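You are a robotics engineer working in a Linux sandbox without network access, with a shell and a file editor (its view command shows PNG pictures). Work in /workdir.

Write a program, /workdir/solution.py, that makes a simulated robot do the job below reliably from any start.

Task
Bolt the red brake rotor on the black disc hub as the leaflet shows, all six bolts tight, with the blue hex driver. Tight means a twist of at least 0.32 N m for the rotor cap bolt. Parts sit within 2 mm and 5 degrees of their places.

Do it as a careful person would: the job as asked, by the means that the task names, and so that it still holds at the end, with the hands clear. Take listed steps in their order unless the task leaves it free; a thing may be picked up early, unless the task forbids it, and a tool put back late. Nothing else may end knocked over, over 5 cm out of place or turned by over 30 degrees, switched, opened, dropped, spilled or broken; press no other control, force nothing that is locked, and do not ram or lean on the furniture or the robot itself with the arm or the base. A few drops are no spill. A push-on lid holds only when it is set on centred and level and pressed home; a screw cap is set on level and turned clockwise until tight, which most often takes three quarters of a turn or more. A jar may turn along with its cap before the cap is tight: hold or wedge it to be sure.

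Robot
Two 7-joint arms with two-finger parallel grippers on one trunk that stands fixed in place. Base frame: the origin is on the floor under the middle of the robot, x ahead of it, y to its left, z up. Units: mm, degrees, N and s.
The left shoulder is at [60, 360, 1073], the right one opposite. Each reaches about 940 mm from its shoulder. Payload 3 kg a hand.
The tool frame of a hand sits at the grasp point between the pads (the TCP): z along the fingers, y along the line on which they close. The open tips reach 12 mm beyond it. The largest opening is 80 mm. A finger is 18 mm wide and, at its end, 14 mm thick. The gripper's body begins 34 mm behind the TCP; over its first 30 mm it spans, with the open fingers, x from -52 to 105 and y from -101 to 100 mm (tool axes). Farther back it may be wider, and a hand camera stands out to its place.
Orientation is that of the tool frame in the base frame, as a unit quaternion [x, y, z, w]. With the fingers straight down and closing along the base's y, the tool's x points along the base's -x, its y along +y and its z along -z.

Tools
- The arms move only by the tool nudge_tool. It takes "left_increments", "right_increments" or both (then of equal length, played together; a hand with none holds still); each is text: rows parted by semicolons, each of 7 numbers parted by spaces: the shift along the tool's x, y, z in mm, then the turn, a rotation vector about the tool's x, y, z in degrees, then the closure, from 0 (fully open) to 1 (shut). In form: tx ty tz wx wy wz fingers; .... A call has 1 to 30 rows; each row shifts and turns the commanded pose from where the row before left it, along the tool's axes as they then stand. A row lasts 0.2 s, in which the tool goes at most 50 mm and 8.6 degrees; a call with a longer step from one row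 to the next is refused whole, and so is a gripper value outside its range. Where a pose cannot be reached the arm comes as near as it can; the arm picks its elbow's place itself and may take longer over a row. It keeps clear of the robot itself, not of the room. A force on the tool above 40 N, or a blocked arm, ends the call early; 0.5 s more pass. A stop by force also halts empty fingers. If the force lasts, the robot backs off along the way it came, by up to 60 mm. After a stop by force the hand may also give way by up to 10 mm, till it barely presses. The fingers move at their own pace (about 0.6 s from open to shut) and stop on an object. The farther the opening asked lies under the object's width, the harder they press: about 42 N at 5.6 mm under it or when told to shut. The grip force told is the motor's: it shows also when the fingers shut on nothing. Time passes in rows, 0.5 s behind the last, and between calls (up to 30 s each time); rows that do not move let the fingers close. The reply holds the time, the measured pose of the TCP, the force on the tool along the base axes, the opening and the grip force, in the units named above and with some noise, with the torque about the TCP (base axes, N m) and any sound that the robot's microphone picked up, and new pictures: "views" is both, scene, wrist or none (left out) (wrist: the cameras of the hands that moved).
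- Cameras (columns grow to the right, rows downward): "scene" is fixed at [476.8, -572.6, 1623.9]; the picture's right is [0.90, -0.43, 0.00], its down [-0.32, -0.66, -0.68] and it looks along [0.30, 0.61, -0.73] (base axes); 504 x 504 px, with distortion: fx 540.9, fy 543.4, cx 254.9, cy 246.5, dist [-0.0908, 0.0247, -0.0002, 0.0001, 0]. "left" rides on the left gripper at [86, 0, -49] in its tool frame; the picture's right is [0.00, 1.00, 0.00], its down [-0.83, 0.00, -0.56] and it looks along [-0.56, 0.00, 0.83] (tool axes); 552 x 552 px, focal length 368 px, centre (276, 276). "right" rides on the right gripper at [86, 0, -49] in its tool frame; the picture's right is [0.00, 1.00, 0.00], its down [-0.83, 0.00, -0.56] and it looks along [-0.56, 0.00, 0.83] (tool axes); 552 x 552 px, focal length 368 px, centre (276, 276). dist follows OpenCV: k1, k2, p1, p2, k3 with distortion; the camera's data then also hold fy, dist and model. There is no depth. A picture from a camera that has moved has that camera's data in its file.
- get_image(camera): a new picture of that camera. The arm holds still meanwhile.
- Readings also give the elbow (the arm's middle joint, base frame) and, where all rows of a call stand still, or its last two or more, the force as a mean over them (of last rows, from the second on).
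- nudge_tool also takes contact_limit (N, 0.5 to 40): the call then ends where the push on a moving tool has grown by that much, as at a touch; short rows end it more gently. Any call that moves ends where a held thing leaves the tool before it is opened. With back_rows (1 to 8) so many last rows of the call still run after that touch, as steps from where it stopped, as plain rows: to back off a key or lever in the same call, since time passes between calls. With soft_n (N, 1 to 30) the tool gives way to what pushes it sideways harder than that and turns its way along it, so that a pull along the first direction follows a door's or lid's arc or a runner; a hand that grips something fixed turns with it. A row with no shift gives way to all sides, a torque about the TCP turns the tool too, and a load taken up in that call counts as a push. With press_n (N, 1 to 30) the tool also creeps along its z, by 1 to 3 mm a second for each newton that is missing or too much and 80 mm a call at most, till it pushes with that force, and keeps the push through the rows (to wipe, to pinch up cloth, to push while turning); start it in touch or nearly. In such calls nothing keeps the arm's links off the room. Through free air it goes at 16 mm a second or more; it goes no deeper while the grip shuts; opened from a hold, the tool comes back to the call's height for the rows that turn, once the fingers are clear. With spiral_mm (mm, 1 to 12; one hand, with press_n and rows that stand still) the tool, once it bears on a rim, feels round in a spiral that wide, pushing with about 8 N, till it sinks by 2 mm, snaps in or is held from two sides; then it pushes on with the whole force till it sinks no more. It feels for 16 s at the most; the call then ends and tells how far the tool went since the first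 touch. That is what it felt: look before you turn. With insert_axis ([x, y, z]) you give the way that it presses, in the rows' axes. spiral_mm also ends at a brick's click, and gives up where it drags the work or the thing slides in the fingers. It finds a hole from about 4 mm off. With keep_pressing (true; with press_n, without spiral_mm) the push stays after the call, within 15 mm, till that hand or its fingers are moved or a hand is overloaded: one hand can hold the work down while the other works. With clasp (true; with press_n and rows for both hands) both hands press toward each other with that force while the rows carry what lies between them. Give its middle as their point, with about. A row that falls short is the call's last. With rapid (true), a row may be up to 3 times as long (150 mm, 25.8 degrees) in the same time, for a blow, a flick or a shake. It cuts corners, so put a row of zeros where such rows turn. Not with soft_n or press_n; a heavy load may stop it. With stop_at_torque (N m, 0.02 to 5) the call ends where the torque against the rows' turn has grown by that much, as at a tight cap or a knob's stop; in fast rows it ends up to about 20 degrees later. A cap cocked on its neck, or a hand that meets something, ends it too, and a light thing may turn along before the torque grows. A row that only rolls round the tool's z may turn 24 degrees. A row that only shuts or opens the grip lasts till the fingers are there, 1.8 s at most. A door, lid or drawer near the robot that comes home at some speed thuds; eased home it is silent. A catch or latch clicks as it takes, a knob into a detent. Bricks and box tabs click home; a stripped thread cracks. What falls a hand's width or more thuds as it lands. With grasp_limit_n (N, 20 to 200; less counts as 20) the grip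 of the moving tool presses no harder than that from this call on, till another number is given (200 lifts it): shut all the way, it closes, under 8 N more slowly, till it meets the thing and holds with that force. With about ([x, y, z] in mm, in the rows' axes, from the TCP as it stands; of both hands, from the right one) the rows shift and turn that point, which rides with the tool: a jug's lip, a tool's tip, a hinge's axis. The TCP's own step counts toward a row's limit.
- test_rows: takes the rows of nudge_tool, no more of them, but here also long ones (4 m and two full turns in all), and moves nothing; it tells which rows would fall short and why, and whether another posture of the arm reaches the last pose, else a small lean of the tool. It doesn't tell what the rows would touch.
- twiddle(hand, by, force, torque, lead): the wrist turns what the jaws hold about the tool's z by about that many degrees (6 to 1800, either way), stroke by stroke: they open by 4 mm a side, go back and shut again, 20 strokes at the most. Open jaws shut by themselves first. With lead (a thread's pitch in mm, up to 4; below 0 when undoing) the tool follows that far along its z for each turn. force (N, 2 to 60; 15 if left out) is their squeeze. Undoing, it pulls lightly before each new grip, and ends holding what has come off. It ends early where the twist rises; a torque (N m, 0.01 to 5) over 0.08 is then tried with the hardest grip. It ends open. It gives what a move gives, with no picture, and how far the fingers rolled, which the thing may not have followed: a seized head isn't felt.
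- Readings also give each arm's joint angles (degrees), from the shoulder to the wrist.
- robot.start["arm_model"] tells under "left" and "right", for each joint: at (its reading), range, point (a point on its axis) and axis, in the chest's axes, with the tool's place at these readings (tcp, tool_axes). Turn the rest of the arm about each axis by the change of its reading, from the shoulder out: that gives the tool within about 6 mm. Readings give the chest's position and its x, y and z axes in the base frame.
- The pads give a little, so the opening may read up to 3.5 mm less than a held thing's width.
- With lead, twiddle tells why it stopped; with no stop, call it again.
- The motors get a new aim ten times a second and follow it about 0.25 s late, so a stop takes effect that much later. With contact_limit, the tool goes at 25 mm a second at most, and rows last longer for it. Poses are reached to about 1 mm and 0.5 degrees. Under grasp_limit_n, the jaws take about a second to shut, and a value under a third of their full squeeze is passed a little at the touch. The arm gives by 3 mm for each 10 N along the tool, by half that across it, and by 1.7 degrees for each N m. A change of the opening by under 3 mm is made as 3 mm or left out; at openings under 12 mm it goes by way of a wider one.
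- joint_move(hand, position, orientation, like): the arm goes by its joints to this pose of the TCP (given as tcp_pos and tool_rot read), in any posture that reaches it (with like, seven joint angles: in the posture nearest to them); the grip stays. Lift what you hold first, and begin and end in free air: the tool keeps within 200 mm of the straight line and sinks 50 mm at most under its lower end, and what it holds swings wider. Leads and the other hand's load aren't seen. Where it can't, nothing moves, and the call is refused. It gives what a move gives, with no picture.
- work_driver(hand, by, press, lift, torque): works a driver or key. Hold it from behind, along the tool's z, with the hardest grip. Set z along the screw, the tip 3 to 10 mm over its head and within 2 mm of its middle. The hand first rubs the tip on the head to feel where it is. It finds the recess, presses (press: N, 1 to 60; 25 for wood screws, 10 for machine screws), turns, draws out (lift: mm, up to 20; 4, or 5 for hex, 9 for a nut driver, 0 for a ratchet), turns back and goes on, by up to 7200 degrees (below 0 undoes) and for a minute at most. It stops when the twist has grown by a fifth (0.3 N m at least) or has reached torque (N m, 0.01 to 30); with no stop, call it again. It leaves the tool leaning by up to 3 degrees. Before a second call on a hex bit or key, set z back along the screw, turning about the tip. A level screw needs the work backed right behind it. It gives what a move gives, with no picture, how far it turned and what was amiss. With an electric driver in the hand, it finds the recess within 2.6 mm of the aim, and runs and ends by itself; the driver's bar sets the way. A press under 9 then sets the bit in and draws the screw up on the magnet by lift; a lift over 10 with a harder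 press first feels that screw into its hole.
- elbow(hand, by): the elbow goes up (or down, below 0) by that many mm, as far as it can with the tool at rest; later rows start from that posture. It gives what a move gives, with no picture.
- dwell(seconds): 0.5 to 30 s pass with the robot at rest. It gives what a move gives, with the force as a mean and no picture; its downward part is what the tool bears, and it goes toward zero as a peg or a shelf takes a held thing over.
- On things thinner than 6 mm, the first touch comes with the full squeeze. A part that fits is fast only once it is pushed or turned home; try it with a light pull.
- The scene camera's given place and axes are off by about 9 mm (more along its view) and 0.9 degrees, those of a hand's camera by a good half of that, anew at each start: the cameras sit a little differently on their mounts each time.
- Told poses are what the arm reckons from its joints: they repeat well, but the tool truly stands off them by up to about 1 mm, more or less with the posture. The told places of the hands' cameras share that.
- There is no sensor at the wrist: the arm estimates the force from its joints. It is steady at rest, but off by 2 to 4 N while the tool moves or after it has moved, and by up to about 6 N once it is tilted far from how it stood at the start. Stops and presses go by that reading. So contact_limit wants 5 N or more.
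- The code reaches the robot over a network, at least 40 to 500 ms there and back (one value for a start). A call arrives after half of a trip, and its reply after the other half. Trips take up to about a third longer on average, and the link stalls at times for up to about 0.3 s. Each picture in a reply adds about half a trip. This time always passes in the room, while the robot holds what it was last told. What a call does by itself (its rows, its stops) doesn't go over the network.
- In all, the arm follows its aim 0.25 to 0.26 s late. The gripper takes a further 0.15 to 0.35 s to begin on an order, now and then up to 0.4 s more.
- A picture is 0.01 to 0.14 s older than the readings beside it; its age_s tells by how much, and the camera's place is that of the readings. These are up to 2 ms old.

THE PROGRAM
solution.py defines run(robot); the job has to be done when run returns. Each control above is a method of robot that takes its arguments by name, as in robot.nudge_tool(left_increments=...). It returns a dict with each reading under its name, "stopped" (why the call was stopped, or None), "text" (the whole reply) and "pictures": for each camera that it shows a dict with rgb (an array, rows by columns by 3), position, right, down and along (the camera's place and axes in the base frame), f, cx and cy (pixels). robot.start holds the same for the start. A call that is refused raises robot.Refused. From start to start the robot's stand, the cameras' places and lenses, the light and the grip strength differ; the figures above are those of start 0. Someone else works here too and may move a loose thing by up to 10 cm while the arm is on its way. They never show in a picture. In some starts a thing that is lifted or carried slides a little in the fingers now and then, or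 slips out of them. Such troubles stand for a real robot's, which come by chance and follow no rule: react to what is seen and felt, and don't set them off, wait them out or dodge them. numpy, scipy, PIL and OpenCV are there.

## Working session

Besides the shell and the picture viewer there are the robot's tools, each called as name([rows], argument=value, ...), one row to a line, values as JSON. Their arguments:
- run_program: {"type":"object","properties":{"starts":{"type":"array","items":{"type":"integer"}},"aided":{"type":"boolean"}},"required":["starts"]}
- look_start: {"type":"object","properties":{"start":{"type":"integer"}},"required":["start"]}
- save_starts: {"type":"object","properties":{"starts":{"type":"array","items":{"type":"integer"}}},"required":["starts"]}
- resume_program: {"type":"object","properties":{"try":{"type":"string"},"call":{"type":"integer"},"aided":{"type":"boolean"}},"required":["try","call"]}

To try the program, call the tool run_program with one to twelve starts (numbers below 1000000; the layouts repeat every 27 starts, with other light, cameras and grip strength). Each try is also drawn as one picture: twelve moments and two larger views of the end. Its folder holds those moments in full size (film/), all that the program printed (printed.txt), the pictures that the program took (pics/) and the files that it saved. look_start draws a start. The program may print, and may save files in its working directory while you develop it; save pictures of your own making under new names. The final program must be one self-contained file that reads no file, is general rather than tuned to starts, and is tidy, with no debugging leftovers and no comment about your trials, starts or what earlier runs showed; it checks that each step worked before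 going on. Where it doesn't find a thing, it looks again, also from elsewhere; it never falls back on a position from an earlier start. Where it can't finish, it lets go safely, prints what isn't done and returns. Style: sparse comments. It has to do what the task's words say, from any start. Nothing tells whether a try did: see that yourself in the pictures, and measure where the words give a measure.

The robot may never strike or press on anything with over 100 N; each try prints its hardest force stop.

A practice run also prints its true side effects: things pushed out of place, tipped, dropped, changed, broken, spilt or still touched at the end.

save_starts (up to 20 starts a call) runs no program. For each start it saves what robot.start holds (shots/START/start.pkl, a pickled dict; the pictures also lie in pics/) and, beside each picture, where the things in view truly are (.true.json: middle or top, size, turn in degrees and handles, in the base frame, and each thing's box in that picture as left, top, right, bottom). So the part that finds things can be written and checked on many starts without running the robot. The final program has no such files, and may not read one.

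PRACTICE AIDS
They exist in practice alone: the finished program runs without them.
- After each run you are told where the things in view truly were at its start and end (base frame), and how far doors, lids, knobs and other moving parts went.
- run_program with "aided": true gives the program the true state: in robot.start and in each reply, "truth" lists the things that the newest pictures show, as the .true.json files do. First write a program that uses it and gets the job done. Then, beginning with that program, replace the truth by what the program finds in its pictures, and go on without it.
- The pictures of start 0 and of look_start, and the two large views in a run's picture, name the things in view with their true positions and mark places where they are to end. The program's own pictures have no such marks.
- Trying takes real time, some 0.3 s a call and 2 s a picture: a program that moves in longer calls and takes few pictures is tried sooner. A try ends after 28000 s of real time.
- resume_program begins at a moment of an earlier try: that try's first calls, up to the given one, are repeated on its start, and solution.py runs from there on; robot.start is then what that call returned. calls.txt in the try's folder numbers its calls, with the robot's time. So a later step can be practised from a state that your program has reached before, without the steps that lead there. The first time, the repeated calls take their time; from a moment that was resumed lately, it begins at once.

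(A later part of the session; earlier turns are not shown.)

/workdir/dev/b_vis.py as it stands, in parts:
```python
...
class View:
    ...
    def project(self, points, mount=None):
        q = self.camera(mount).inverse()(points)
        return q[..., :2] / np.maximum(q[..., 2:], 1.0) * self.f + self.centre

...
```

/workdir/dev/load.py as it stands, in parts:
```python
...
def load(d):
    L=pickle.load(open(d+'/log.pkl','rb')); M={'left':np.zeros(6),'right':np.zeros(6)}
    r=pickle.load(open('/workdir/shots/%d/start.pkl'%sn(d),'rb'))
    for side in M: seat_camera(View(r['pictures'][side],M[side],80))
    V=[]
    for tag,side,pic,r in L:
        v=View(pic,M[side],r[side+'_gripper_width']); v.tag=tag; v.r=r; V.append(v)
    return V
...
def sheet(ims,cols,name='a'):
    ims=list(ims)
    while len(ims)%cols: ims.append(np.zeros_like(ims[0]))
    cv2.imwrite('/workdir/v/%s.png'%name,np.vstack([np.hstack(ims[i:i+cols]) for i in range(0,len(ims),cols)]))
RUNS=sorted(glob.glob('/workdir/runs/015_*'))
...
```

```bash
cd /workdir; for r in 010 011 012 013 014; do echo == $r; cut -c1-230 runs/${r}_start1/printed.txt | head -48; done
```

```text
== 010
down t7.6 p[616.7 246.8 841.2] e[0.25 0.14 0.2 ] rv[ 0.12  0.   36.98] f[-0.4  0.8 -1.8] tq[-0.1, -0.05, -0.05] w28.2 g0.0 
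     red brake rotor [660.0, 190.0, 838.0] -70.0 0 [837.0, 839.0]
     black disc hub [685.0, 20.0, 877.0] -90.0 0 [809.0, 945.0]
     blue hex driver [700.0, -170.0, 871.0] -90.0 0 [809.0, 933.0]
shut t9.7 p[616.6 246.8 841. ] e[0.15 0.14 0.  ] rv[ 0.23  0.12 36.98] f[-0.9  1.3 -1.3] tq[-0.11, -0.03, -0.04] w17.3 g35.1 
lift t12.2 p[616.4 246.5 868.1] e[-0.05 -0.16  0.1 ] rv[ 0.    0.12 36.94] f[-0.4 -0.4 -3.4] tq[0.24, 0.02, -0.22] w17.3 g35.0 
     red brake rotor [659.0, 190.0, 865.0] -70.0 0 [864.0, 866.0]
over t19.4 p[664.   87.9 954.4] e[ 0.22 -0.09 -0.3 ] rv[ 0.    0.   17.14] f[ 1.  -1.2 -2.6] tq[0.32, 0.08, -0.02] w17.3 g35.1 
     red brake rotor [685.0, 20.0, 952.0] -90.0 0 [950.0, 953.0]
set t23.3 p[664.   87.6 934.2] e[ 0.22 -0.39  0.5 ] rv[-0.12  0.   17.14] f[-0.1  0.  -0.1] tq[0.06, 0.06, -0.02] w17.3 g34.8 
     red brake rotor [685.0, 20.0, 931.0] -90.0 0 [930.0, 933.0]
      | left joints allow a turn about the tool's z of: [280.0, -80.0]
open t25.4 p[664.   87.6 934.2] e[ 0.22 -0.39  0.5 ] rv[-0.12  0.   17.14] f[-0.1  0.3  0. ] tq[0.03, 0.07, 0.0] w26.4 g0.2 
check t29.9 p[ 702.9    8.4 1003. ] e[-0.04 -0.91  1.2 ] rv[  3.95  14.29 -30.09] f[-0.6 -0.7 -0.5] tq[-0.02, 0.02, -0.11] w26.4 g0.2 
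== 011
over t38.6 p[ 589.8 -220.3  852.7] e[-0.2 -0.3  0.7] rv[-0.38 -0.13 89.92] f[ 1.3 -0.1 -0.2] tq[0.05, -0.01, 0.08] w18.4 g0.0 
     red brake rotor [685.0, 20.0, 931.0] -90.0 0 [930.0, 932.0]
     blue hex driver [700.0, -170.0, 871.0] -90.0 0 [809.0, 933.0]
     black disc hub [685.0, 20.0, 877.0] -90.0 0 [809.0, 945.0]
t41.7 p[ 590.2 -220.3  838. ] e[ 0.2 -0.3  1. ] rv[-0.38 -0.13 89.92] f[ 1.  -0.7  1.4] tq[0.21, 0.1, 0.11] w18.4 g0.1 
down t42.7 p[ 590.2 -220.3  838.1] e[ 0.2 -0.3  0.4] rv[-0.38 -0.13 89.92] f[ 0.9 -0.7  1.2] tq[0.21, 0.08, 0.11] w18.4 g0.1 
shut t44.7 p[ 589.5 -220.4  838. ] e[-0.5 -0.4  0.3] rv[-0.38  0.   90.  ] f[-1.9 -1.   1.4] tq[0.21, 0.1, 0.06] w13.9 g35.2 
lift t46.8 p[ 590.4 -220.7  858.8] e[ 0.4 -0.7  1.1] rv[-0.38 -0.13 89.92] f[ 0.2 -0.2 -1.2] tq[0.08, 0.07, -0.18] w7.1 g35.3 
     rotor cap bolt [591.0, -220.0, 845.0] -90.0 0 [839.0, 852.0]
over t52.0 p[683.   -2.5 957.6] e[-0.85 -0.53  1.6 ] rv[-0.38 -0.13 87.  ] f[ 0.4 -0.8 -0.3] tq[0.21, -0.02, 0.11] w7.1 g34.9 
     rotor cap bolt [684.0, -2.0, 944.0] -93.0 0 [938.0, 951.0]
touch t55.6 p[683.3  -2.5 949.3] e[0. 0. 0.] rv[-0.38 -0.13 87.  ] f[ 0.5 -1.  -0.3] tq[0.12, 0.09, 0.15] w7.1 g34.8 stopped in row 13 (right hand): the force on the tool changed by as much as was asked; the
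     rotor cap bolt [684.0, -2.0, 936.0] -93.0 0 [929.0, 942.0]
spiral t60.4 p[683.2  -2.6 949.2] e[0. 0. 0.] rv[-0.38 -1.01 87.08] f[ 1.9 -0.7 -0.5] tq[0.19, 0.11, 0.13] w7.1 g34.9 stopped in row 3 (right hand): it sank and bears again, or is held from two sides; the com
     rotor cap bolt [684.0, -2.0, 936.0] -94.0 0 [929.0, 942.0]
      | right joints allow a turn about the tool's z of: [190.0, -170.0] | the right tool went since the first touch: [-0.1, -0.1, 0.0] | stopped in row 3 (right hand): it sank and bears again, or is held from two sides; the comma
t62.2 p[683.2  -2.6 949.2] e[0. 0. 0.] rv[-0.38 -1.01 87.08] f[ 1.6 -0.6 -0.1] tq[0.17, 0.08, 0.13] w7.1 g34.5 
open t63.9 p[683.2  -2.5 949.3] e[0.  0.1 0.1] rv[-0.38 -1.01 87.08] f[ 1.  -0.9 -0.2] tq[0.17, 0.06, 0.14] w14.3 g0.2 
up t66.5 p[683.3  -3.  974.7] e[ 0.1 -0.4  0.5] rv[-0.38 -1.01 87.08] f[ 0.6 -0.4  0.2] tq[0.06, 0.08, -0.17] w14.3 g0.0 
check t69.2 p[672.9  -8.9 988.7] e[ 0.27 -0.45  0.11] rv[  6.78 -24.3   29.56] f[ 1.   0.4 -0.2] tq[-0.1, 0.02, -0.05] w14.3 g0.0 
== 012
over t74.4 p[ 699.3 -170.2  964.8] e[-0.2  0.1  0.8] rv[-0.25  0.13 89.92] f[ 1.3 -0.2  0.3] tq[0.18, 0.06, 0.13] w40.1 g0.1 
     red brake rotor [685.0, 20.0, 931.0] -90.0 0 [930.0, 932.0]
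     blue hex driver [700.0, -170.0, 871.0] -90.0 0 [809.0, 933.0]
     black disc hub [685.0, 20.0, 877.0] -90.0 0 [809.0, 945.0]
down t77.1 p[ 699.4 -170.3  925.7] e[-0.1  0.   1.7] rv[-0.25  0.13 89.92] f[ 1.3 -0.2  0.1] tq[0.18, 0.11, 0.08] w40.1 g0.1 
shut t79.2 p[ 699.3 -170.4  925.2] e[-0.2 -0.1  1.2] rv[-0.25  0.13 89.92] f[ 1.3 -0.6  0.1] tq[0.15, 0.12, 0.0] w17.0 g34.6 
lift t82.3 p[ 699.1 -170.3  980. ] e[-0.4  0.   1. ] rv[-0.25  0.13 89.92] f[ 0.4 -1.6 -1.5] tq[0.27, 0.04, -0.24] w17.0 g34.9 
     rotor cap bolt [684.0, -2.0, 936.0] -94.0 0 [929.0, 942.0]
     blue hex driver [700.0, -170.0, 926.0] -90.0 0 [864.0, 988.0]
over t87.5 p[ 683.2   -2.1 1061.8] e[-0.15  0.27 -0.2 ] rv[-0.47  0.   39.77] f[ 0.9 -0.4  0.2] tq[0.19, 0.01, -0.04] w17.0 g35.1 
     blue hex driver [684.0, -2.0, 1008.0] -140.0 0 [945.0, 1070.0]
      | turned: 672.0
drv t145.6 p[ 682.7   -1.3 1059.9] e[0. 0. 0.] rv[ -0.12   0.24 -61.34] f[ 1.7  0.8 -0.6] tq[0.09, 0.12, -0.18] w17.0 g34.9 
     rotor cap bolt [684.0, -2.0, 934.0] -40.0 0 [928.0, 941.0]
     blue hex driver [684.0, -2.0, 1006.0] 119.0 0 [944.0, 1068.0]
      | turned: 894.0
drv t212.2 p[ 682.7   -2.3 1056.9] e[0. 0. 0.] rv[  0.12   0.24 -65.  ] f[ 0.7 -0.3 -1.3] tq[0.08, 0.03, -0.26] w17.0 g34.9 
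     rotor cap bolt [684.0, -2.0, 932.0] 139.0 0 [926.0, 939.0]
     blue hex driver [684.0, -3.0, 1003.0] 115.0 0 [941.0, 1066.0]
      | turned: 61.0
drv t267.5 p[ 683.1   -2.7 1057.6] e[0. 0. 0.] rv[  0.36   0.48 -62.93] f[ 1.1 -0.7 -0.3] tq[0.14, 0.14, -0.15] w17.0 g34.7 
     rotor cap bolt [684.0, -2.0, 932.0] -87.0 0 [925.0, 938.0]
     blue hex driver [684.0, -3.0, 1004.0] 117.0 0 [942.0, 1066.0]
up t273.8 p[ 683.5   -2.2 1085.3] e[0.15 0.17 0.3 ] rv[ 0.    0.   40.24] f[ 0.6  0.2 -2.1] tq[0.11, 0.04, -0.14] w17.0 g34.8 
     blue hex driver [684.0, -2.0, 1032.0] -140.0 0 [969.0, 1094.0]
== 013
back t90.8 p[ 683.3   -2.1 1061.9] e[ 0.1  0.1 -0.1] rv[   0.15    0.15 -145.56] f[1.2 0.1 0.1] tq[0.18, 0.12, -0.01] w17.0 g34.4  -176.1
      | right joints allow a turn about the tool's z of: [310.0, -40.0]
start t92.2 p[ 683.7   -2.2 1062.5] e[0.5 0.  0.5] rv[   0.15    0.3  -144.98] f[ 1.3 -0.1 -0.4] tq[0.12, 0.15, -0.04] w17.0 g35.2 
     red brake rotor [685.0, 20.0, 931.0] -90.0 0 [930.0, 932.0]
     rotor cap bolt [684.0, -2.0, 936.0] -94.0 0 [929.0, 942.0]
     blue hex driver [683.0, -2.0, 1008.0] 35.0 0 [946.0, 1070.0]
     black disc hub [685.0, 20.0, 877.0] -90.0 0 [809.0, 945.0]
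touch t94.7 p[ 683.6   -2.2 1057. ] e[0. 0. 0.] rv[   0.15    0.3  -144.98] f[1.9 0.2 0.8] tq[0.11, 0.09, 0.1] w17.0 g35.5 stopped in row 7 (right hand): the force on the tool changed by as much as was asked; the  -176.6
 press t95.8 p[ 683.1   -2.2 1057. ] e[0. 0. 0.] rv[   0.67   -0.   -165.05] f[ 2.6 -1.2  4.1] tq[0.1, -0.06, -0.02] w17.0 g35.2  -157.2
 press t96.9 p[ 683.3   -2.  1055.1] e[0. 0. 0.] rv[ -0.53   0.   174.96] f[ 1.3 -1.1  4.8] tq[-0.09, 0.08, 0.0] w17.0 g35.1  -138.0
 press t98.1 p[ 683.6   -2.5 1055.1] e[0. 0. 0.] rv[ -0.16  -0.16 154.59] f[ 0.6 -2.2  5.6] tq[-0.17, -0.01, 0.0] w17.0 g34.5  -118.8
 fast t100.3 p[ 683.4   -2.4 1054.9] e[0. 0. 0.] rv[ 0.    0.23 34.8 ] f[ 0.6 -3.7  5.1] tq[0.04, 0.18, -0.08] w17.0 g35.5  -4.0
 fast t102.0 p[ 683.    -2.  1054.6] e[-0.4  0.4 -0.3] rv[  0.13   0.13 -85.06] f[ 0.3 -0.1  4.6] tq[0.02, -0.04, 0.0] w17.0 g34.9  110.9
end t102.0 p[ 683.    -2.  1054.6] e[-0.4  0.4 -0.3] rv[  0.13   0.13 -85.06] f[ 0.3 -0.1  4.6] tq[0.02, -0.04, 0.0] w17.0 g34.9 
     rotor cap bolt [684.0, -2.0, 935.0] 6.0 0 [929.0, 942.0]
     blue hex driver [684.0, -2.0, 1000.0] 95.0 0 [938.0, 1063.0]
up t103.5 p[ 683.1   -2.1 1058.6] e[-0.1  0.1 -2.4] rv[  0.     0.13 -84.81] f[ 0.8 -0.2 -0.7] tq[0.14, -0.03, -0.13] w17.0 g34.8  110.7
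back t108.0 p[ 683.    -2.4 1058.2] e[-0.2 -0.2 -2.8] rv[   0.46    0.15 -144.61] f[ 1.3  2.1 -0.1] tq[-0.15, 0.13, -0.19] w17.0 g35.3  -176.5
touch t110.0 p[ 683.1   -1.9 1054.4] e[0. 0. 0.] rv[   0.46    0.15 -144.61] f[1.3 1.7 0.2] tq[-0.11, 0.08, 0.11] w17.0 g34.8 stopped in row 7 (right hand): the force on the tool changed by as much as was asked; the  -176.4
 press t111.2 p[ 683.1   -1.9 1054.4] e[0. 0. 0.] rv[   0.66   -0.   -164.48] f[-0.5  0.3  5.9] tq[0.04, 0.03, 0.07] w17.0 g35.5  -157.5
 press t112.3 p[ 682.9   -1.6 1054.3] e[0. 0. 0.] rv[ -0.88   0.18 175.18] f[ 0.9 -1.3  5.6] tq[-0.05, 0.03, -0.02] w17.0 g35.3  -137.9
 press t113.5 p[ 682.8   -1.6 1054.3] e[0. 0. 0.] rv[ -0.95   0.16 155.18] f[ 0.  -1.4  5.2] tq[-0.09, 0.01, 0.06] w17.0 g34.8  -118.8
 fast t115.8 p[ 683.    -1.7 1054.1] e[0. 0. 0.] rv[-0.35  0.   35.17] f[-0.3 -2.   4.3] tq[-0.21, 0.09, -0.16] w17.0 g34.7  -4.0
 fast t117.5 p[ 682.7   -1.8 1053.9] e[-0.3 -0.1 -0.2] rv[  0.25  -0.25 -84.73] f[ 0.3 -0.4  5.2] tq[0.0, 0.05, 0.01] w17.0 g34.8  111.0
end t117.5 p[ 682.7   -1.8 1053.9] e[-0.3 -0.1 -0.2] rv[  0.25  -0.25 -84.73] f[ 0.3 -0.4  5.2] tq[0.0, 0.05, 0.01] w17.0 g34.8 
     rotor cap bolt [684.0, -2.0, 934.0] 70.0 0 [928.0, 941.0]
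     blue hex driver [683.0, -2.0, 1000.0] 95.0 0 [938.0, 1062.0]
up t119.0 p[ 683.3   -2.8 1057.9] e[ 0.1 -0.6 -3.1] rv[  0.13  -0.13 -84.57] f[ 0.5  0.6 -1.2] tq[-0.02, 0.06, -0.23] w17.0 g35.1  110.8
back t123.6 p[ 683.4   -2.3 1058. ] e[ 0.2 -0.1 -3. ] rv[   0.3     0.76 -144.83] f[ 0.   0.3 -0.1] tq[0.05, -0.05, -0.05] w17.0 g35.2  -176.5
touch t125.8 p[ 683.2   -2.6 1054. ] e[0. 0. 0.] rv[   0.3     0.76 -144.83] f[ 0.3 -0.1  0.6] tq[0.13, 0.0, 0.06] w17.0 g35.0 stopped in row 7 (right hand): the force on the tool changed by as much as was asked; the  -176.4
 press t126.9 p[ 683.1   -2.6 1053.9] e[0. 0. 0.] rv[   0.5     0.67 -164.82] f[-0.5 -0.1  3.6] tq[0.05, 0.03, 0.22] w17.0 g35.4  -157.3
 press t128.0 p[ 683.    -2.4 1053.9] e[0. 0. 0.] rv[ -0.7   -0.53 175.07] f[ 1.1 -2.5  4. ] tq[0.0, 0.13, 0.06] w17.0 g34.3  -138.0
 press t129.2 p[ 683.4   -2.8 1053.8] e[0. 0. 0.] rv[ -0.16  -0.64 155.18] f[ 0.5 -0.9  6.4] tq[-0.11, 0.1, 0.03] w17.0 g34.9  -119.2
 fast t131.4 p[ 683.4   -2.9 1053.5] e[0. 0. 0.] rv[ 0.35 -0.12 35.17] f[-0.2 -1.7  5.5] tq[-0.27, 0.02, 0.07] w17.0 g34.7  -4.3
 fast t133.1 p[ 683.3   -2.6 1053.3] e[-0.1  0.3 -0.2] rv[  0.25   0.25 -84.73] f[ 1.  -0.6  5. ] tq[-0.17, 0.24, -0.05] w17.0 g35.0  110.7
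end t133.1 p[ 683.3   -2.6 1053.3] e[-0.1  0.3 -0.2] rv[  0.25   0.25 -84.73] f[ 1.  -0.6  5. ] tq[-0.17, 0.24, -0.05] w17.0 g35.0 
     rotor cap bolt [684.0, -2.0, 934.0] 132.0 0 [927.0, 940.0]
     blue hex driver [684.0, -3.0, 999.0] 95.0 1 [937.0, 1062.0]
up t134.6 p[ 682.6   -1.9 1057. ] e[-0.6  0.3 -4. ] rv[  0.5    0.25 -84.73] f[ 1.3  1.  -0.4] tq[0.02, -0.03, -0.2] w17.0 g34.9  110.7
back t139.1 p[ 683.3   -1.6 1057.9] e[ 0.1  0.6 -3.1] rv[  -0.      0.61 -144.98] f[-0.4 -0.2 -1.3] tq[0.02, -0.03, 0.15] w17.0 g35.3  -176.2
== 014
fwd t144.1 p[ 682.7   -2.  1052.6] e[0. 0. 0.] rv[  0.13   0.   -84.81] f[ 2.8 -2.1  5.7] tq[0.01, 0.21, -0.12] w17.0 g34.7  111.0
back t147.9 p[ 683.    -1.4 1056.3] e[ 0.31  0.61 -3.3 ] rv[   0.15    0.3  -145.56] f[1.5 1.6 0.4] tq[-0.04, 0.17, 0.0] w17.0 g34.9  -174.8
fwd t153.4 p[ 682.7   -1.9 1052. ] e[0. 0. 0.] rv[  0.13  -0.13 -85.06] f[ 2.4 -0.9  4. ] tq[0.03, 0.13, -0.07] w17.0 g35.2  111.8
back t157.3 p[ 682.9   -1.6 1055.5] e[ 0.22  0.3  -3.5 ] rv[   0.15    0.3  -145.09] f[ 0.9 -0.2  0.2] tq[-0.03, 0.19, 0.05] w17.0 g35.1  -174.7
fwd t162.7 p[ 683.1   -2.2 1051.3] e[0. 0. 0.] rv[  0.13   0.   -84.89] f[-0.7  0.3  5.3] tq[-0.01, 0.06, -0.02] w17.0 g34.9  111.9
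back t166.5 p[ 683.5   -1.7 1055.6] e[ 0.41  0.51 -2.7 ] rv[   0.15    0.46 -145.56] f[1.8 0.3 0.5] tq[0.08, 0.13, -0.04] w17.0 g35.3  -174.1
fwd t172.4 p[ 682.8   -2.1 1050.5] e[0. 0. 0.] rv[  0.25   0.13 -85.22] f[0.5 0.8 3.8] tq[-0.1, 0.07, 0.04] w17.0 g35.0  112.3
back t176.2 p[ 683.3   -2.  1054.3] e[ 0.51  0.13 -3.2 ] rv[   0.15    0.15 -145.45] f[0.2 1.2 0.1] tq[-0.04, -0.05, 0.01] w17.0 g35.7  -173.9
fwd t179.4 p[ 683.2   -2.5 1050.4] e[0. 0. 0.] rv[  0.14  -0.56 121.59] f[ 1.7 -1.1  0.5] tq[0.15, 0.15, 0.16] w17.0 g35.1 stopped in row 9 (right hand): the torque grew by the amount asked; the commanded pose is  -85.6
      | right joints allow a turn about the tool's z of: [220.0, -130.0] | stopped in row 9 (right hand): the torque grew by the amount asked; the commanded pose is now the measured one
stop t179.4 p[ 683.2   -2.5 1050.4] e[0. 0. 0.] rv[  0.14  -0.56 121.59] f[ 1.7 -1.1  0.5] tq[0.15, 0.15, 0.16] w17.0 g35.1 stopped in row 9 (right hand): the torque grew by the amount asked; the commanded pose is 
     red brake rotor [685.0, 20.0, 931.0] -90.0 0 [930.0, 932.0]
     rotor cap bolt [684.0, -2.0, 931.0] -92.0 0 [924.0, 937.0]
     blue hex driver [683.0, -2.0, 996.0] -59.0 0 [934.0, 1058.0]
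     black disc hub [685.0, 20.0, 877.0] -90.0 0 [809.0, 945.0]
still t181.1 p[ 683.2   -2.4 1050.4] e[0.  0.1 0. ] rv[  0.    -0.42 121.43] f[ 1.3 -1.1 -0.5] tq[0.17, 0.14, 0.13] w17.0 g35.0  -85.4
step t182.7 p[ 683.2   -2.4 1050.4] e[0.  0.1 0. ] rv[  0.    -0.41 118.41] f[ 1.8 -1.9 -1. ] tq[0.24, 0.12, -0.08] w17.0 g34.5  -82.4
step t184.2 p[ 683.2   -2.4 1050.4] e[0.  0.1 0. ] rv[  0.    -0.41 115.73] f[ 2.  -0.7  0. ] tq[0.09, 0.12, -0.02] w17.0 g35.0  -79.8
s t184.2 p[ 683.2   -2.4 1050.4] e[0.  0.1 0. ] rv[  0.    -0.41 115.73] f[ 2.  -0.7  0. ] tq[0.09, 0.12, -0.02] w17.0 g35.0 
     blue hex driver [683.0, -2.0, 996.0] -64.0 0 [934.0, 1058.0]
step t186.1 p[ 683.2   -2.5 1050.4] e[0. 0. 0.] rv[  0.14  -0.54 112.59] f[ 1.8 -1.2 -0.1] tq[0.25, 0.26, -0.01] w17.0 g34.5  -76.8
step t187.7 p[ 683.2   -2.5 1050.4] e[0. 0. 0.] rv[  0.13  -0.54 109.63] f[ 1.8 -0.9  0.1] tq[0.17, 0.18, -0.08] w17.0 g35.0  -74.1
s t187.7 p[ 683.2   -2.5 1050.4] e[0. 0. 0.] rv[  0.13  -0.54 109.63] f[ 1.8 -0.9  0.1] tq[0.17, 0.18, -0.08] w17.0 g35.0 
     blue hex driver [684.0, -2.0, 996.0] -70.0 0 [934.0, 1058.0]
step t189.5 p[ 683.4   -2.2 1050.4] e[0.2 0.3 0. ] rv[  0.13  -0.27 107.09] f[ 3.9 -0.6  0.6] tq[0.26, 0.21, 0.49] w17.0 g35.0  -71.6
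step t191.1 p[ 683.5   -2.  1050.5] e[0.3 0.5 0.1] rv[  0.13   0.   104.29] f[ 3.3  0.1 -0.3] tq[0.13, 0.1, 0.64] w17.2 g35.5  -69.0
s t191.1 p[ 683.5   -2.  1050.5] e[0.3 0.5 0.1] rv[  0.13   0.   104.29] f[ 3.3  0.1 -0.3] tq[0.13, 0.1, 0.64] w17.2 g35.5 
     rotor cap bolt [684.0, -2.0, 931.0] -93.0 0 [924.0, 937.0]
     blue hex driver [684.0, -2.0, 996.0] -75.0 0 [934.0, 1058.0]
step t192.9 p[ 683.3   -1.7 1050.3] e[ 0.1  0.8 -0.1] rv[  0.    -0.13 101.45] f[3.3 0.1 1.3] tq[-0.03, 0.11, 0.79] w17.9 g35.4  -66.2
step t194.4 p[ 683.2   -1.6 1050.3] e[ 0.   0.9 -0.1] rv[ 0.13 -0.13 98.51] f[2.9 0.4 0.2] tq[0.04, 0.08, 0.87] w18.4 g35.1  -63.4
s t194.4 p[ 683.2   -1.6 1050.3] e[ 0.   0.9 -0.1] rv[ 0.13 -0.13 98.51] f[2.9 0.4 0.2] tq[0.04, 0.08, 0.87] w18.4 g35.1 
step t196.3 p[ 683.2   -1.8 1050.3] e[ 0.   0.7 -0.1] rv[-0.13 -0.39 95.59] f[ 1.3 -0.1  1.4] tq[0.06, -0.01, 0.68] w18.9 g34.3  -60.5
step t197.8 p[ 683.2   -1.7 1050.3] e[ 0.   0.8 -0.1] rv[-0.13 -0.26 92.59] f[2.1 0.4 0.7] tq[-0.02, 0.06, 0.75] w19.7 g35.1  -57.7
s t197.8 p[ 683.2   -1.7 1050.3] e[ 0.   0.8 -0.1] rv[-0.13 -0.26 92.59] f[2.1 0.4 0.7] tq[-0.02, 0.06, 0.75] w19.7 g35.1 
     blue hex driver [684.0, -2.0, 996.0] -77.0 0 [934.0, 1058.0]
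step t199.7 p[ 683.3   -1.8 1050.5] e[0.1 0.7 0.1] rv[-0.13 -0.13 89.35] f[1.7 1.2 0.6] tq[-0.26, 0.03, 0.9] w20.9 g35.3  -54.6
step t201.2 p[ 683.2   -1.8 1050.7] e[0.  0.7 0.3] rv[ 0.   -0.25 85.38] f[1.5 0.6 0.8] tq[0.06, 0.22, 0.9] w22.6 g35.3  -50.8
s t201.2 p[ 683.2   -1.8 1050.7] e[0.  0.7 0.3] rv[ 0.   -0.25 85.38] f[1.5 0.6 0.8] tq[0.06, 0.22, 0.9] w22.6 g35.3 
     rotor cap bolt [683.0, -2.0, 931.0] -94.0 0 [924.0, 937.0]
     blue hex driver [683.0, -2.0, 997.0] -77.0 0 [935.0, 1059.0]
     black disc hub [685.0, 20.0, 877.0] -91.0 0 [809.0, 945.0]
step t203.1 p[ 683.2   -1.7 1050.7] e[0.  0.8 0.3] rv[ 0.13 -0.25 82.62] f[0.6 0.1 4. ] tq[0.08, 0.19, 1.0] w23.8 g35.4  -48.2
step t204.7 p[ 683.3   -2.  1050.6] e[0.1 0.5 0.2] rv[ 0.   -0.12 80.34] f[1.  2.4 1.4] tq[-0.04, 0.21, 1.27] w24.5 g34.9  -46.0
s t204.7 p[ 683.3   -2.  1050.6] e[0.1 0.5 0.2] rv[ 0.   -0.12 80.34] f[1.  2.4 1.4] tq[-0.04, 0.21, 1.27] w24.5 g34.9 
     red brake rotor [685.0, 20.0, 931.0] -91.0 0 [930.0, 932.0]
```

```bash
cd /workdir; for t in 7 8 9 10 11; do echo "#### t$t"; cat dev/t$t.py; done; cut -c1-200 runs/015_start4/printed.txt | head -40; cat runs/012_start1/calls.txt | cut -c1-150 | head -8
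```

```text
#### t7
exec(open('/workdir/dev/load.py').read())
for s in range(27):
    r=pickle.load(open('/workdir/shots/%d/start.pkl'%s,'rb')); o=[]
    for side in ('left','right'):
        m=np.zeros(6); t=time.time(); q=seat_camera(View(r['pictures'][side],m,80)); o+=[m,'%.2f %.1fs'%(q,time.time()-t)]
    print(s,*o)
for d in RUNS:
    V=load(d); J=layout(sn(d)); tr=J+[20,170,839]
    p,q=fit(ROTOR,[V[2]],find_rotor([V[2]],tr,30,[830,840,850]))
    p4,q4=fit(ROTOR,V[1:6],p,reaches=(8,5,3,2),calibrate=True)
    print(sn(d),p.p-tr,'%.2f'%p.yaw,p4.p-tr,'%.2f %.2f'%(p4.yaw,q4),V[2].mount)
#### t8
exec(open('/workdir/dev/load.py').read())
ims=[];cal={}
for d in RUNS:
    V=load(d); J=layout(sn(d)); tr=J+[20,170,839]
    p,q=fit(ROTOR,[V[2]],find_rotor([V[2]],tr,30,[830,840,850]))
    p4,q4=fit(ROTOR,V[1:6],p,reaches=(8,5,3,2),calibrate=True); cal[sn(d)]=V[2].mount.copy()
    th=J+[45,0,930]
    h,q=fit(HUB[:6],V[6:8],upright(th+p4.p-tr,-90),reaches=(4,3,2,2))
    h2,q2=fit(HUB,V[6:8],h)
    print(sn(d),p4.p-tr,V[2].mount,'|',h.p-th,'%.2f %.2f'%(h.yaw,q),'|',h2.p-th,'%.2f %.2f'%(h2.yaw,q2))
    ims.append(draw(V[7],HUB,h,2.5,160,at=h([0,0,-50]),reach=5))
pickle.dump(cal,open('/workdir/dev/calL.pkl','wb'))
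sheet(ims[:4],2)
#### t9
exec(open('/workdir/dev/load.py').read())
cal=pickle.load(open('/workdir/dev/calL.pkl','rb')); data=[]; rd=[]
for d in RUNS:
    V=load(d); J=layout(sn(d)); V[2].mount[:]=cal[sn(d)]
    p,q=fit(ROTOR,V[2:6],upright(J+[20,170,838],-10)); rd+=[(v,p) for v in V[2:5]]
    h,q=fit(HUB[:6],V[6:8],upright(p([0,0,0])+[25,-170,91],-90),reaches=(4,3,2,2))
    data+=[(V[6],h),(V[7],h)]
B=lambda x:[Solid(cylinder(x[0],x[1],x[2]),'light',2),Solid(cylinder(x[3],x[4],x[5]),'dark',4),Solid(cylinder(x[6],x[7],x[8]),'dark',4)]+[Edge(circle(x[9],polar(x[10],a)),'dark',step=1.5) for a in HOLES]
for z in range(-90,-70,2):
    print(z,np.mean([fit([Solid(cylinder(29,z-3,z),'dark',4)],[v],p,(),reaches=(2,))[1] if 0 else np.mean(find_edges(v,[Solid(cylinder(29,z-3,z),'dark',4)],p,1)[:,7]) for v,p in data]))
x=tune(B,[9.5,5,9.5,29,-21,-18,29,-83,-80,2.3,22],data,[.3]*11,4)
x=tune(B,x,data,[.3]*11,2)
sheet([draw(v,B(x),p,2.5,120,at=p([0,0,-30])) for v,p in data[:6]],3)
B2=lambda x:[Edge(circle(x[0],n=90),'red'),Edge(circle(x[1],n=90),'light',wall=x[2])]+[Edge(circle(x[3],polar(x[4] if k%2 else x[5],10*k+x[6],x[7])),'dark',step=2.5) for k in range(0,36,5)]+[Edge(circle(x[8],polar(22,a+x[9]))[::-1],'red',step=2) for a in HOLES]
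tune(B2,[65,80,2,2.5,69.1,74.4,0,-.5,2.6,0],rd,[.2]*10,2,2)
#### t10
exec(open('/workdir/dev/load.py').read())
cal=pickle.load(open('/workdir/dev/calL.pkl','rb')); ims=[]
_peak=peak; SC=[]
def peak(*a):
    r=_peak(*a); SC.append(r[0]); return r
def sc():
    m=max(SC); SC.clear(); return '%.2f'%m
def dd(p,t): return None if p is None else '%s %.1f'%(p.p-t,p.yaw)
for d in RUNS:
    V=load(d); J=layout(sn(d)); V[2].mount[:]=cal[sn(d)]
    th=J+[45,0,930]; tk=J+[-50,-170,827]; td=J+[60,-190,924.5]
    print(sn(d))
    for vs in ([V[1]],[V[0],V[1]],[V[6]],[V[14]]):
        g=find_hub(vs,vec(750,0),300,929); s=sc(); h,q=fit_hub(vs,g); print('   hub',s,dd(g,th),dd(h,th),'%.2f'%q)
    for vs in ([V[0]],[V[8]],[V[10]]):
        t=time.time(); g=find_rack(vs,vec(700,-150),250,[826]); s=sc()
        if g is None: print('   rack',s); continue
        h,q=fit(RACK,vs,g); print('   rack',s,dd(g,tk),dd(h,tk),'%.2f %.1fs'%(q,time.time()-t))
    for vs in ([V[0]],[V[12]],[V[13]],[V[12],V[13]]):
        t=time.time(); g=find_driver(vs,vec(750,-150),250,[924]); s=sc()
        if g is None: print('   drv',s); continue
        h,q=fit(HANDLE,vs,g); print('   drv',s,dd(g,td),dd(h,td),'%.2f %.1fs'%(q,time.time()-t))
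    ims+=[np.hstack([cv2.resize(np.clip(V[i].channel(c)*k+o,0,255).astype(np.uint8),None,fx=.45,fy=.45) for i,c,k,o in((0,'woodness',200,100),(0,'blueness',150,100),(1,'black',255,0),(1,'redness',150,50))])]
sheet(ims,2)
#### t11
exec(open('/workdir/dev/load.py').read())
data=[];dd=[];db=[];calR={}
B=lambda x:[Solid(box((-x[0],x[0]),(-x[1],x[1]),(x[2],x[3])),'wood',3)]+[Solid(cylinder(x[4],x[5],x[6],s),'steel',2) for s in SLOTS]
x=[7,81,-18,0,4.25,0,4.8]
for d in RUNS:
    V=load(d); J=layout(sn(d)); tk=J+[-50,-170,827]; td=J+[60,-190,924.5]
    p,q=fit(B(x),V[8:12]+[V[0],V[13]],upright(tk,0),reaches=(8,5,3,2),calibrate=True); calR[sn(d)]=V[8].mount.copy()
    print(sn(d),p.p-tk,'%.2f %.2f'%(p.yaw,q),V[8].mount,fit(B(x),[V[15]],p,FLAT)[0].p-tk)
    data+=[(V[i],p) for i in (8,9,10,11,15)]
    dd+=[(V[i],upright(td+p.p-tk,90)) for i in (9,12,13)]
pickle.dump(calR,open('/workdir/dev/calR.pkl','wb'))
x=tune(B,x,data[::2],[.3]*7,3,2)
H=lambda x:[Solid(handle(*x[:4])+vec(z=x[4]),'blue',3),Solid(box((-x[5],x[5]),(-x[5],x[5]),(x[6],x[7])),'wood',3),Solid(cylinder(x[8],x[9],-10),'blue',2),Solid(cylinder(x[10],-75,-28),'dark',3)]
y=tune(H,[39,8.5,8.5,4,0,15,-115.5,-75.5,5.5,-24,2.2],dd[::2],[.3]*11,4,3)
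sheet([draw(v,B(x),p,2,150) for v,p in data[:3]]+[draw(v,H(y),p,2,150,at=p([0,0,-40])) for v,p in dd[:3]],3)
survey t1.4 p[ 539.3 -259.7 1079.9] e[-0.7  0.3 -0.1] rv[-0.11  0.11  0.  ] f[ 0.1 -0.4  3. ] tq[0.16, -0.02, 0.05] w80.0 g0.1 
     red brake rotor [810.0, 140.0, 838.0] -70.0 0 [837.0, 839.0]
     blue hex driver [850.0, -220.0, 871.0] -90.0 0 [809.0, 933.0]
     black disc hub [835.0, -30.0, 877.0] -90.0 0 [809.0, 945.0]
survey t3.3 p[ 539.7  200.3 1080.2] e[-0.3  0.3  0.2] rv[-0.11 -0.11  0.  ] f[-1.6 -0.4  1.4] tq[0.09, -0.26, -0.01] w80.0 g0.0 
rotor t6.1 p[773.9 149.7 970.7] e[ 0.13 -0.01 -0.35] rv[  0.     0.   -15.06] f[-0.9 -0.2  2.2] tq[0.0, -0.06, -0.05] w80.0 g0.1 
rotor t9.3 p[807.6 170.5 982.2] e[ 0.27 -0.02 -0.35] rv[  3.52   4.03 -85.08] f[-1.  -0.8  1.3] tq[0.01, -0.1, 0.02] w80.0 g0.0 
rotor t14.1 p[742.7  72.6 998.3] e[-0.22 -0.32 -0.09] rv[ 3.88 -9.65 45.08] f[-2.4  0.6  1.5] tq[0.06, -0.25, -0.04] w80.0 g0.0 
rotor t17.2 p[722.9 163.4 943.2] e[0.05 0.05 0.47] rv[ -3.36 -24.9  -14.82] f[-2.3 -0.1  0.6] tq[0.21, -0.3, -0.08] w80.0 g0.0 
hub t21.6 p[ 793.5    5.2 1042.5] e[0. 0. 0.] rv[ -1.5   -7.39 -24.03] f[-1.4  1.   2.9] tq[-0.11, -0.23, -0.03] w80.0 g0.1 
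hub t24.1 p[ 817.9  -22.  1003.1] e[-1.04  0.51  0.07] rv[ -3.13 -14.82 -24.9 ] f[-0.5 -0.3  2.1] tq[0.1, -0.05, -0.11] w80.0 g0.1 
rack t31.2 p[ 734.1 -199.5  948.9] e[-0.25  0.5  -0.39] rv[ 0.11 10.1   0.11] f[-0.4 -0.3  3.5] tq[0.12, -0.27, -0.02] w80.0 g0.1 
rack t33.4 p[ 659.2 -200.2  942.9] e[-0.05 -0.2   0.7 ] rv[  0.12 -20.15  -0.12] f[-1.9  0.9  2. ] tq[-0.07, -0.07, 0.08] w80.0 g0.1 
rack t37.0 p[ 734.4 -231.3  955.7] e[-0.06  0.11  0.93] rv[ 0.25 -0.25 80.18] f[-1.8  1.9  1.1] tq[-0.2, -0.18, -0.02] w80.0 g0.0 
rack t42.0 p[ 723.6 -172.6  955.3] e[-0.45 -0.22  0.53] rv[  0.24  -0.12 -60.26] f[-0.6 -2.3  1.4] tq[0.31, -0.16, -0.04] w80.0 g0.0 
drv t46.4 p[ 805.1 -228.3 1034.7] e[ 0.51 -0.29 -0.47] rv[  0.69 -10.    10.11] f[-1.5 -0.9  2.5] tq[0.06, -0.13, 0.16] w80.0 g0.0 
drv t49.9 p[ 839.1 -220.   984.5] e[-0.9  0.  -0.5] rv[-0.13  0.   90.16] f[-0.7 -1.4  2.9] tq[0.06, -0.02, 0.01] w80.0 g0.0 
hub t53.0 p[ 793.8  -49.8 1040.4] e[ 0.59 -0.31  0.23] rv[ 1.96 -9.71 24.5 ] f[-1.3 -0.7  2. ] tq[0.09, 0.03, -0.01] w80.0 g0.0 
bolt t58.1 p[ 739.9 -269.7  854.5] e[-0.1  0.3 -0.5] rv[-0.13 -0.25 89.68] f[ 0.9 -0.9  3.2] tq[0.14, 0.09, 0.04] w15.8 g0.0 
grip t62.7 p[ 739.7 -270.   840.8] e[-0.3 -0.   0.3] rv[ 0.   -0.25 90.16] f[-1.7 -0.7  3. ] tq[0.25, -0.23, 0.04] w6.9 g33.0 
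     rotor cap bolt [740.0, -270.0, 826.0] -90.0 0 [819.0, 832.0]
held t65.2 p[ 739.9 -270.1  870.4] e[-0.1 -0.1  0.4] rv[ 0.   -0.25 90.08] f[-1.3 -0.7  0. ] tq[0.11, -0.1, -0.17] w6.9 g33.8 
     rotor cap bolt [740.0, -270.0, 855.0] -90.0 0 [848.0, 861.0]
held t67.9 p[ 739.3 -270.1  979.6] e[-0.7 -0.1 -0.4] rv[ 0.    0.   40.13] f[-1.1 -0.7  0.7] tq[0.14, -0.26, -0.06] w6.9 g33.0 
     rotor cap bolt [740.0, -270.0, 965.0] -140.0 0 [959.0, 972.0]
held t71.0 p[ 739.4 -270.2  854.5] e[-0.6 -0.2 -0.5] rv[ 0.13  0.13 89.84] f[-0.5 -0.9  2.5] tq[0.15, -0.21, 0.0] w6.9 g33.2 
     rotor cap bolt [740.0, -270.0, 840.0] -90.0 0 [833.0, 846.0]
back t78.5 p[ 739.8 -270.1  888.6] e[-0.2 -0.1 -1.4] rv[ 0.13  0.13 89.84] f[-0.8 -1.3  1.9] tq[0.2, -0.16, 0.04] w16.0 g0.2 
1 2.0 s nudge_tool
2 4.0 s nudge_tool
3 5.7 s nudge_tool
4 7.6 s nudge_tool
5 7.9 s get_image
6 9.7 s nudge_tool
7 10.0 s get_image
8 12.2 s nudge_tool
```

```bash
cd /workdir; cat > dev/t14.py <<'E'
exec(open('/workdir/dev/load.py').read())
ims=[]
def crop(v,at,half=45,sc=4.4):
    c=v.project(at); x0,y0=np.clip(c-half,0,552-2*half).astype(int)
    return cv2.rotate(cv2.resize((255*(v.rgb[y0:y0+2*half,x0:x0+2*half,::-1]/255)**.7).astype(np.uint8),(396,396),interpolation=cv2.INTER_CUBIC),cv2.ROTATE_180)
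for d in RUNS[:2]:
    V=load(d)
    ims+=[crop(V[15],V[15].tool(vec(z=22))),crop(V[16],V[16].tool(vec(z=10))),crop(V[17],V[17].tool(vec(z=12))),crop(V[18],V[18].tool(vec(z=12)))]
V=load('/workdir/runs/011_start1')
ims+=[crop(V[4],V[4].tool(vec(z=20))),crop(V[5],V[5].tool(vec(z=12))),crop(V[8],V[8].tool(vec(z=35))),crop(V[9],vec(684,-2,938))]
sheet(ims,4)
E
python3 dev/t14.py
```

```text
(no output)
```

View /workdir/v/a.png

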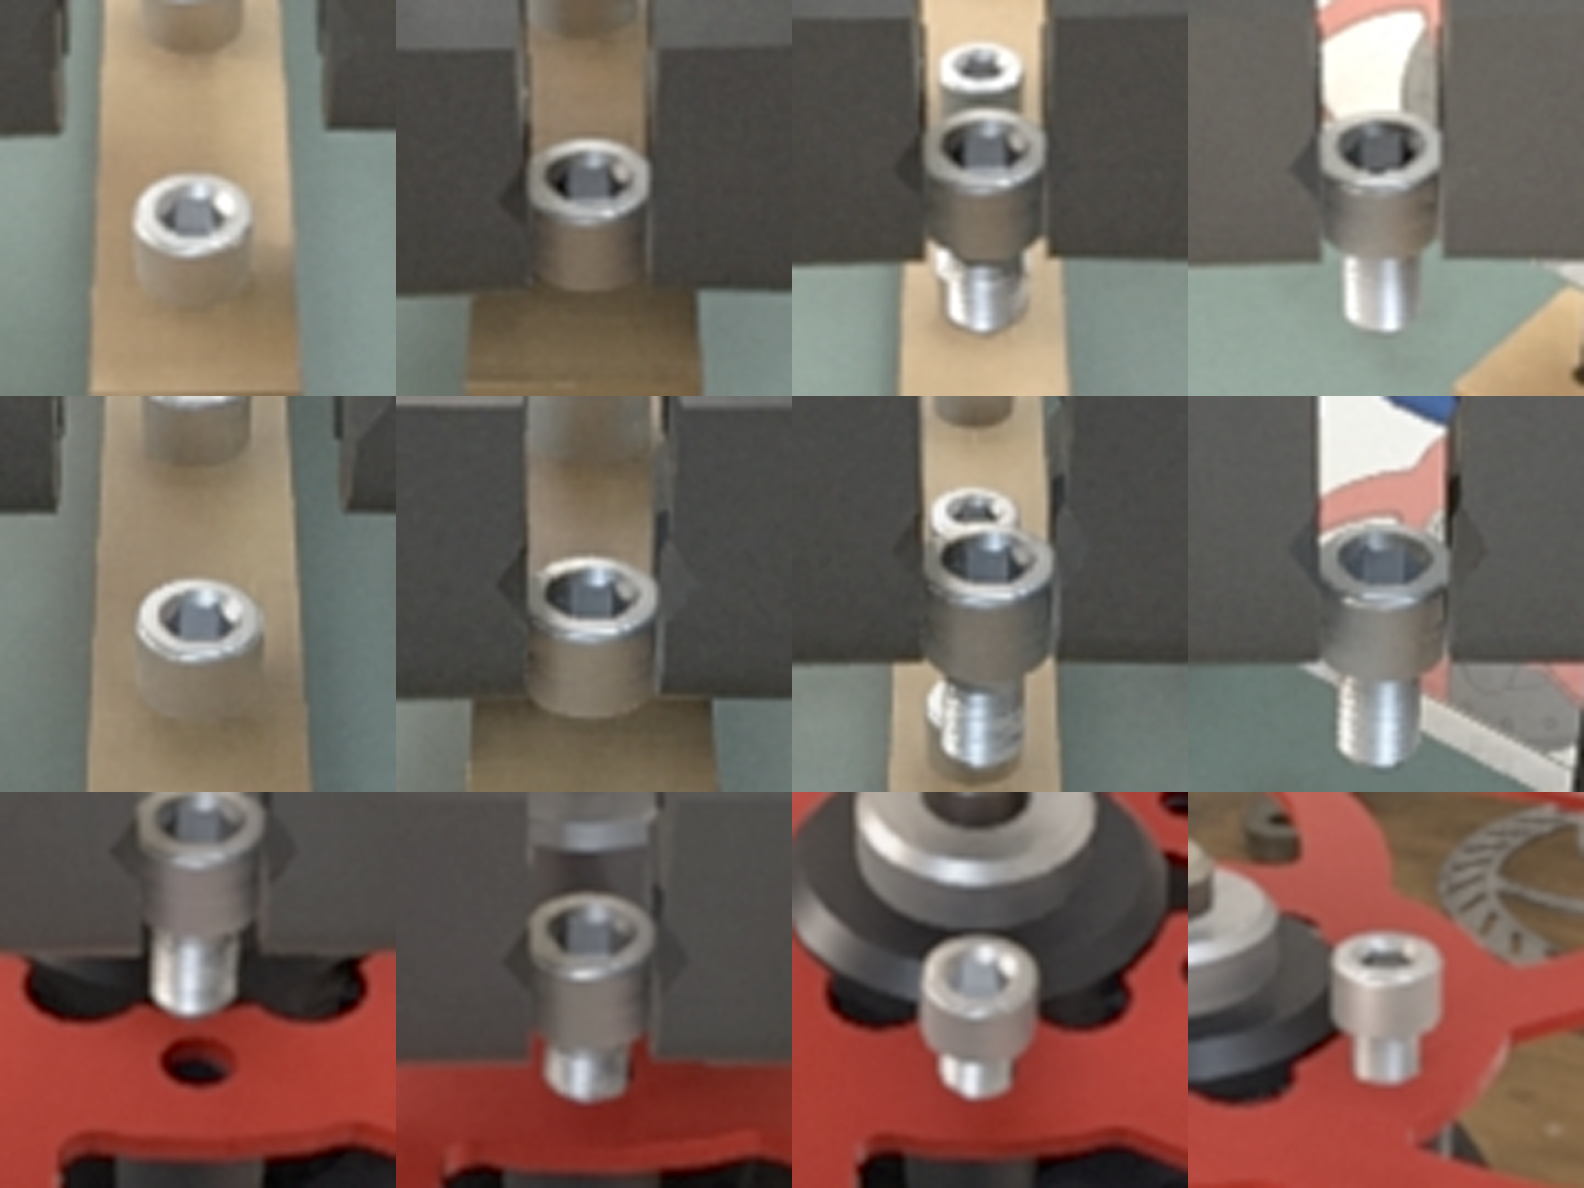

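```bash
cd /workdir; cat > dev/t15.py <<'E'
exec(open('/workdir/dev/load.py').read())
ims=[]
def crop(v,at,half=45,size=396):
    c=v.project(at); x0,y0=np.clip(c-half,0,552-2*half).astype(int)
    return cv2.rotate(cv2.resize((255*(v.rgb[y0:y0+2*half,x0:x0+2*half,::-1]/255)**.7).astype(np.uint8),(size,size),interpolation=cv2.INTER_CUBIC),cv2.ROTATE_180)
V=load('/workdir/runs/012_start1'); W=load('/workdir/runs/013_start1')
ims+=[crop(v,v.tool(vec(z=60)),276) for v in (V[0],V[3],V[4],W[0])]
ims+=[crop(v,v.tool(vec(z=110))) for v in (V[1],V[3],V[4],W[0])]
ims+=[crop(v,v.tool(vec(z=110))) for v in (V[5],V[8],W[1],W[2])]
sheet(ims,4)
E
python3 dev/t15.py
```

```text
(no output)
```

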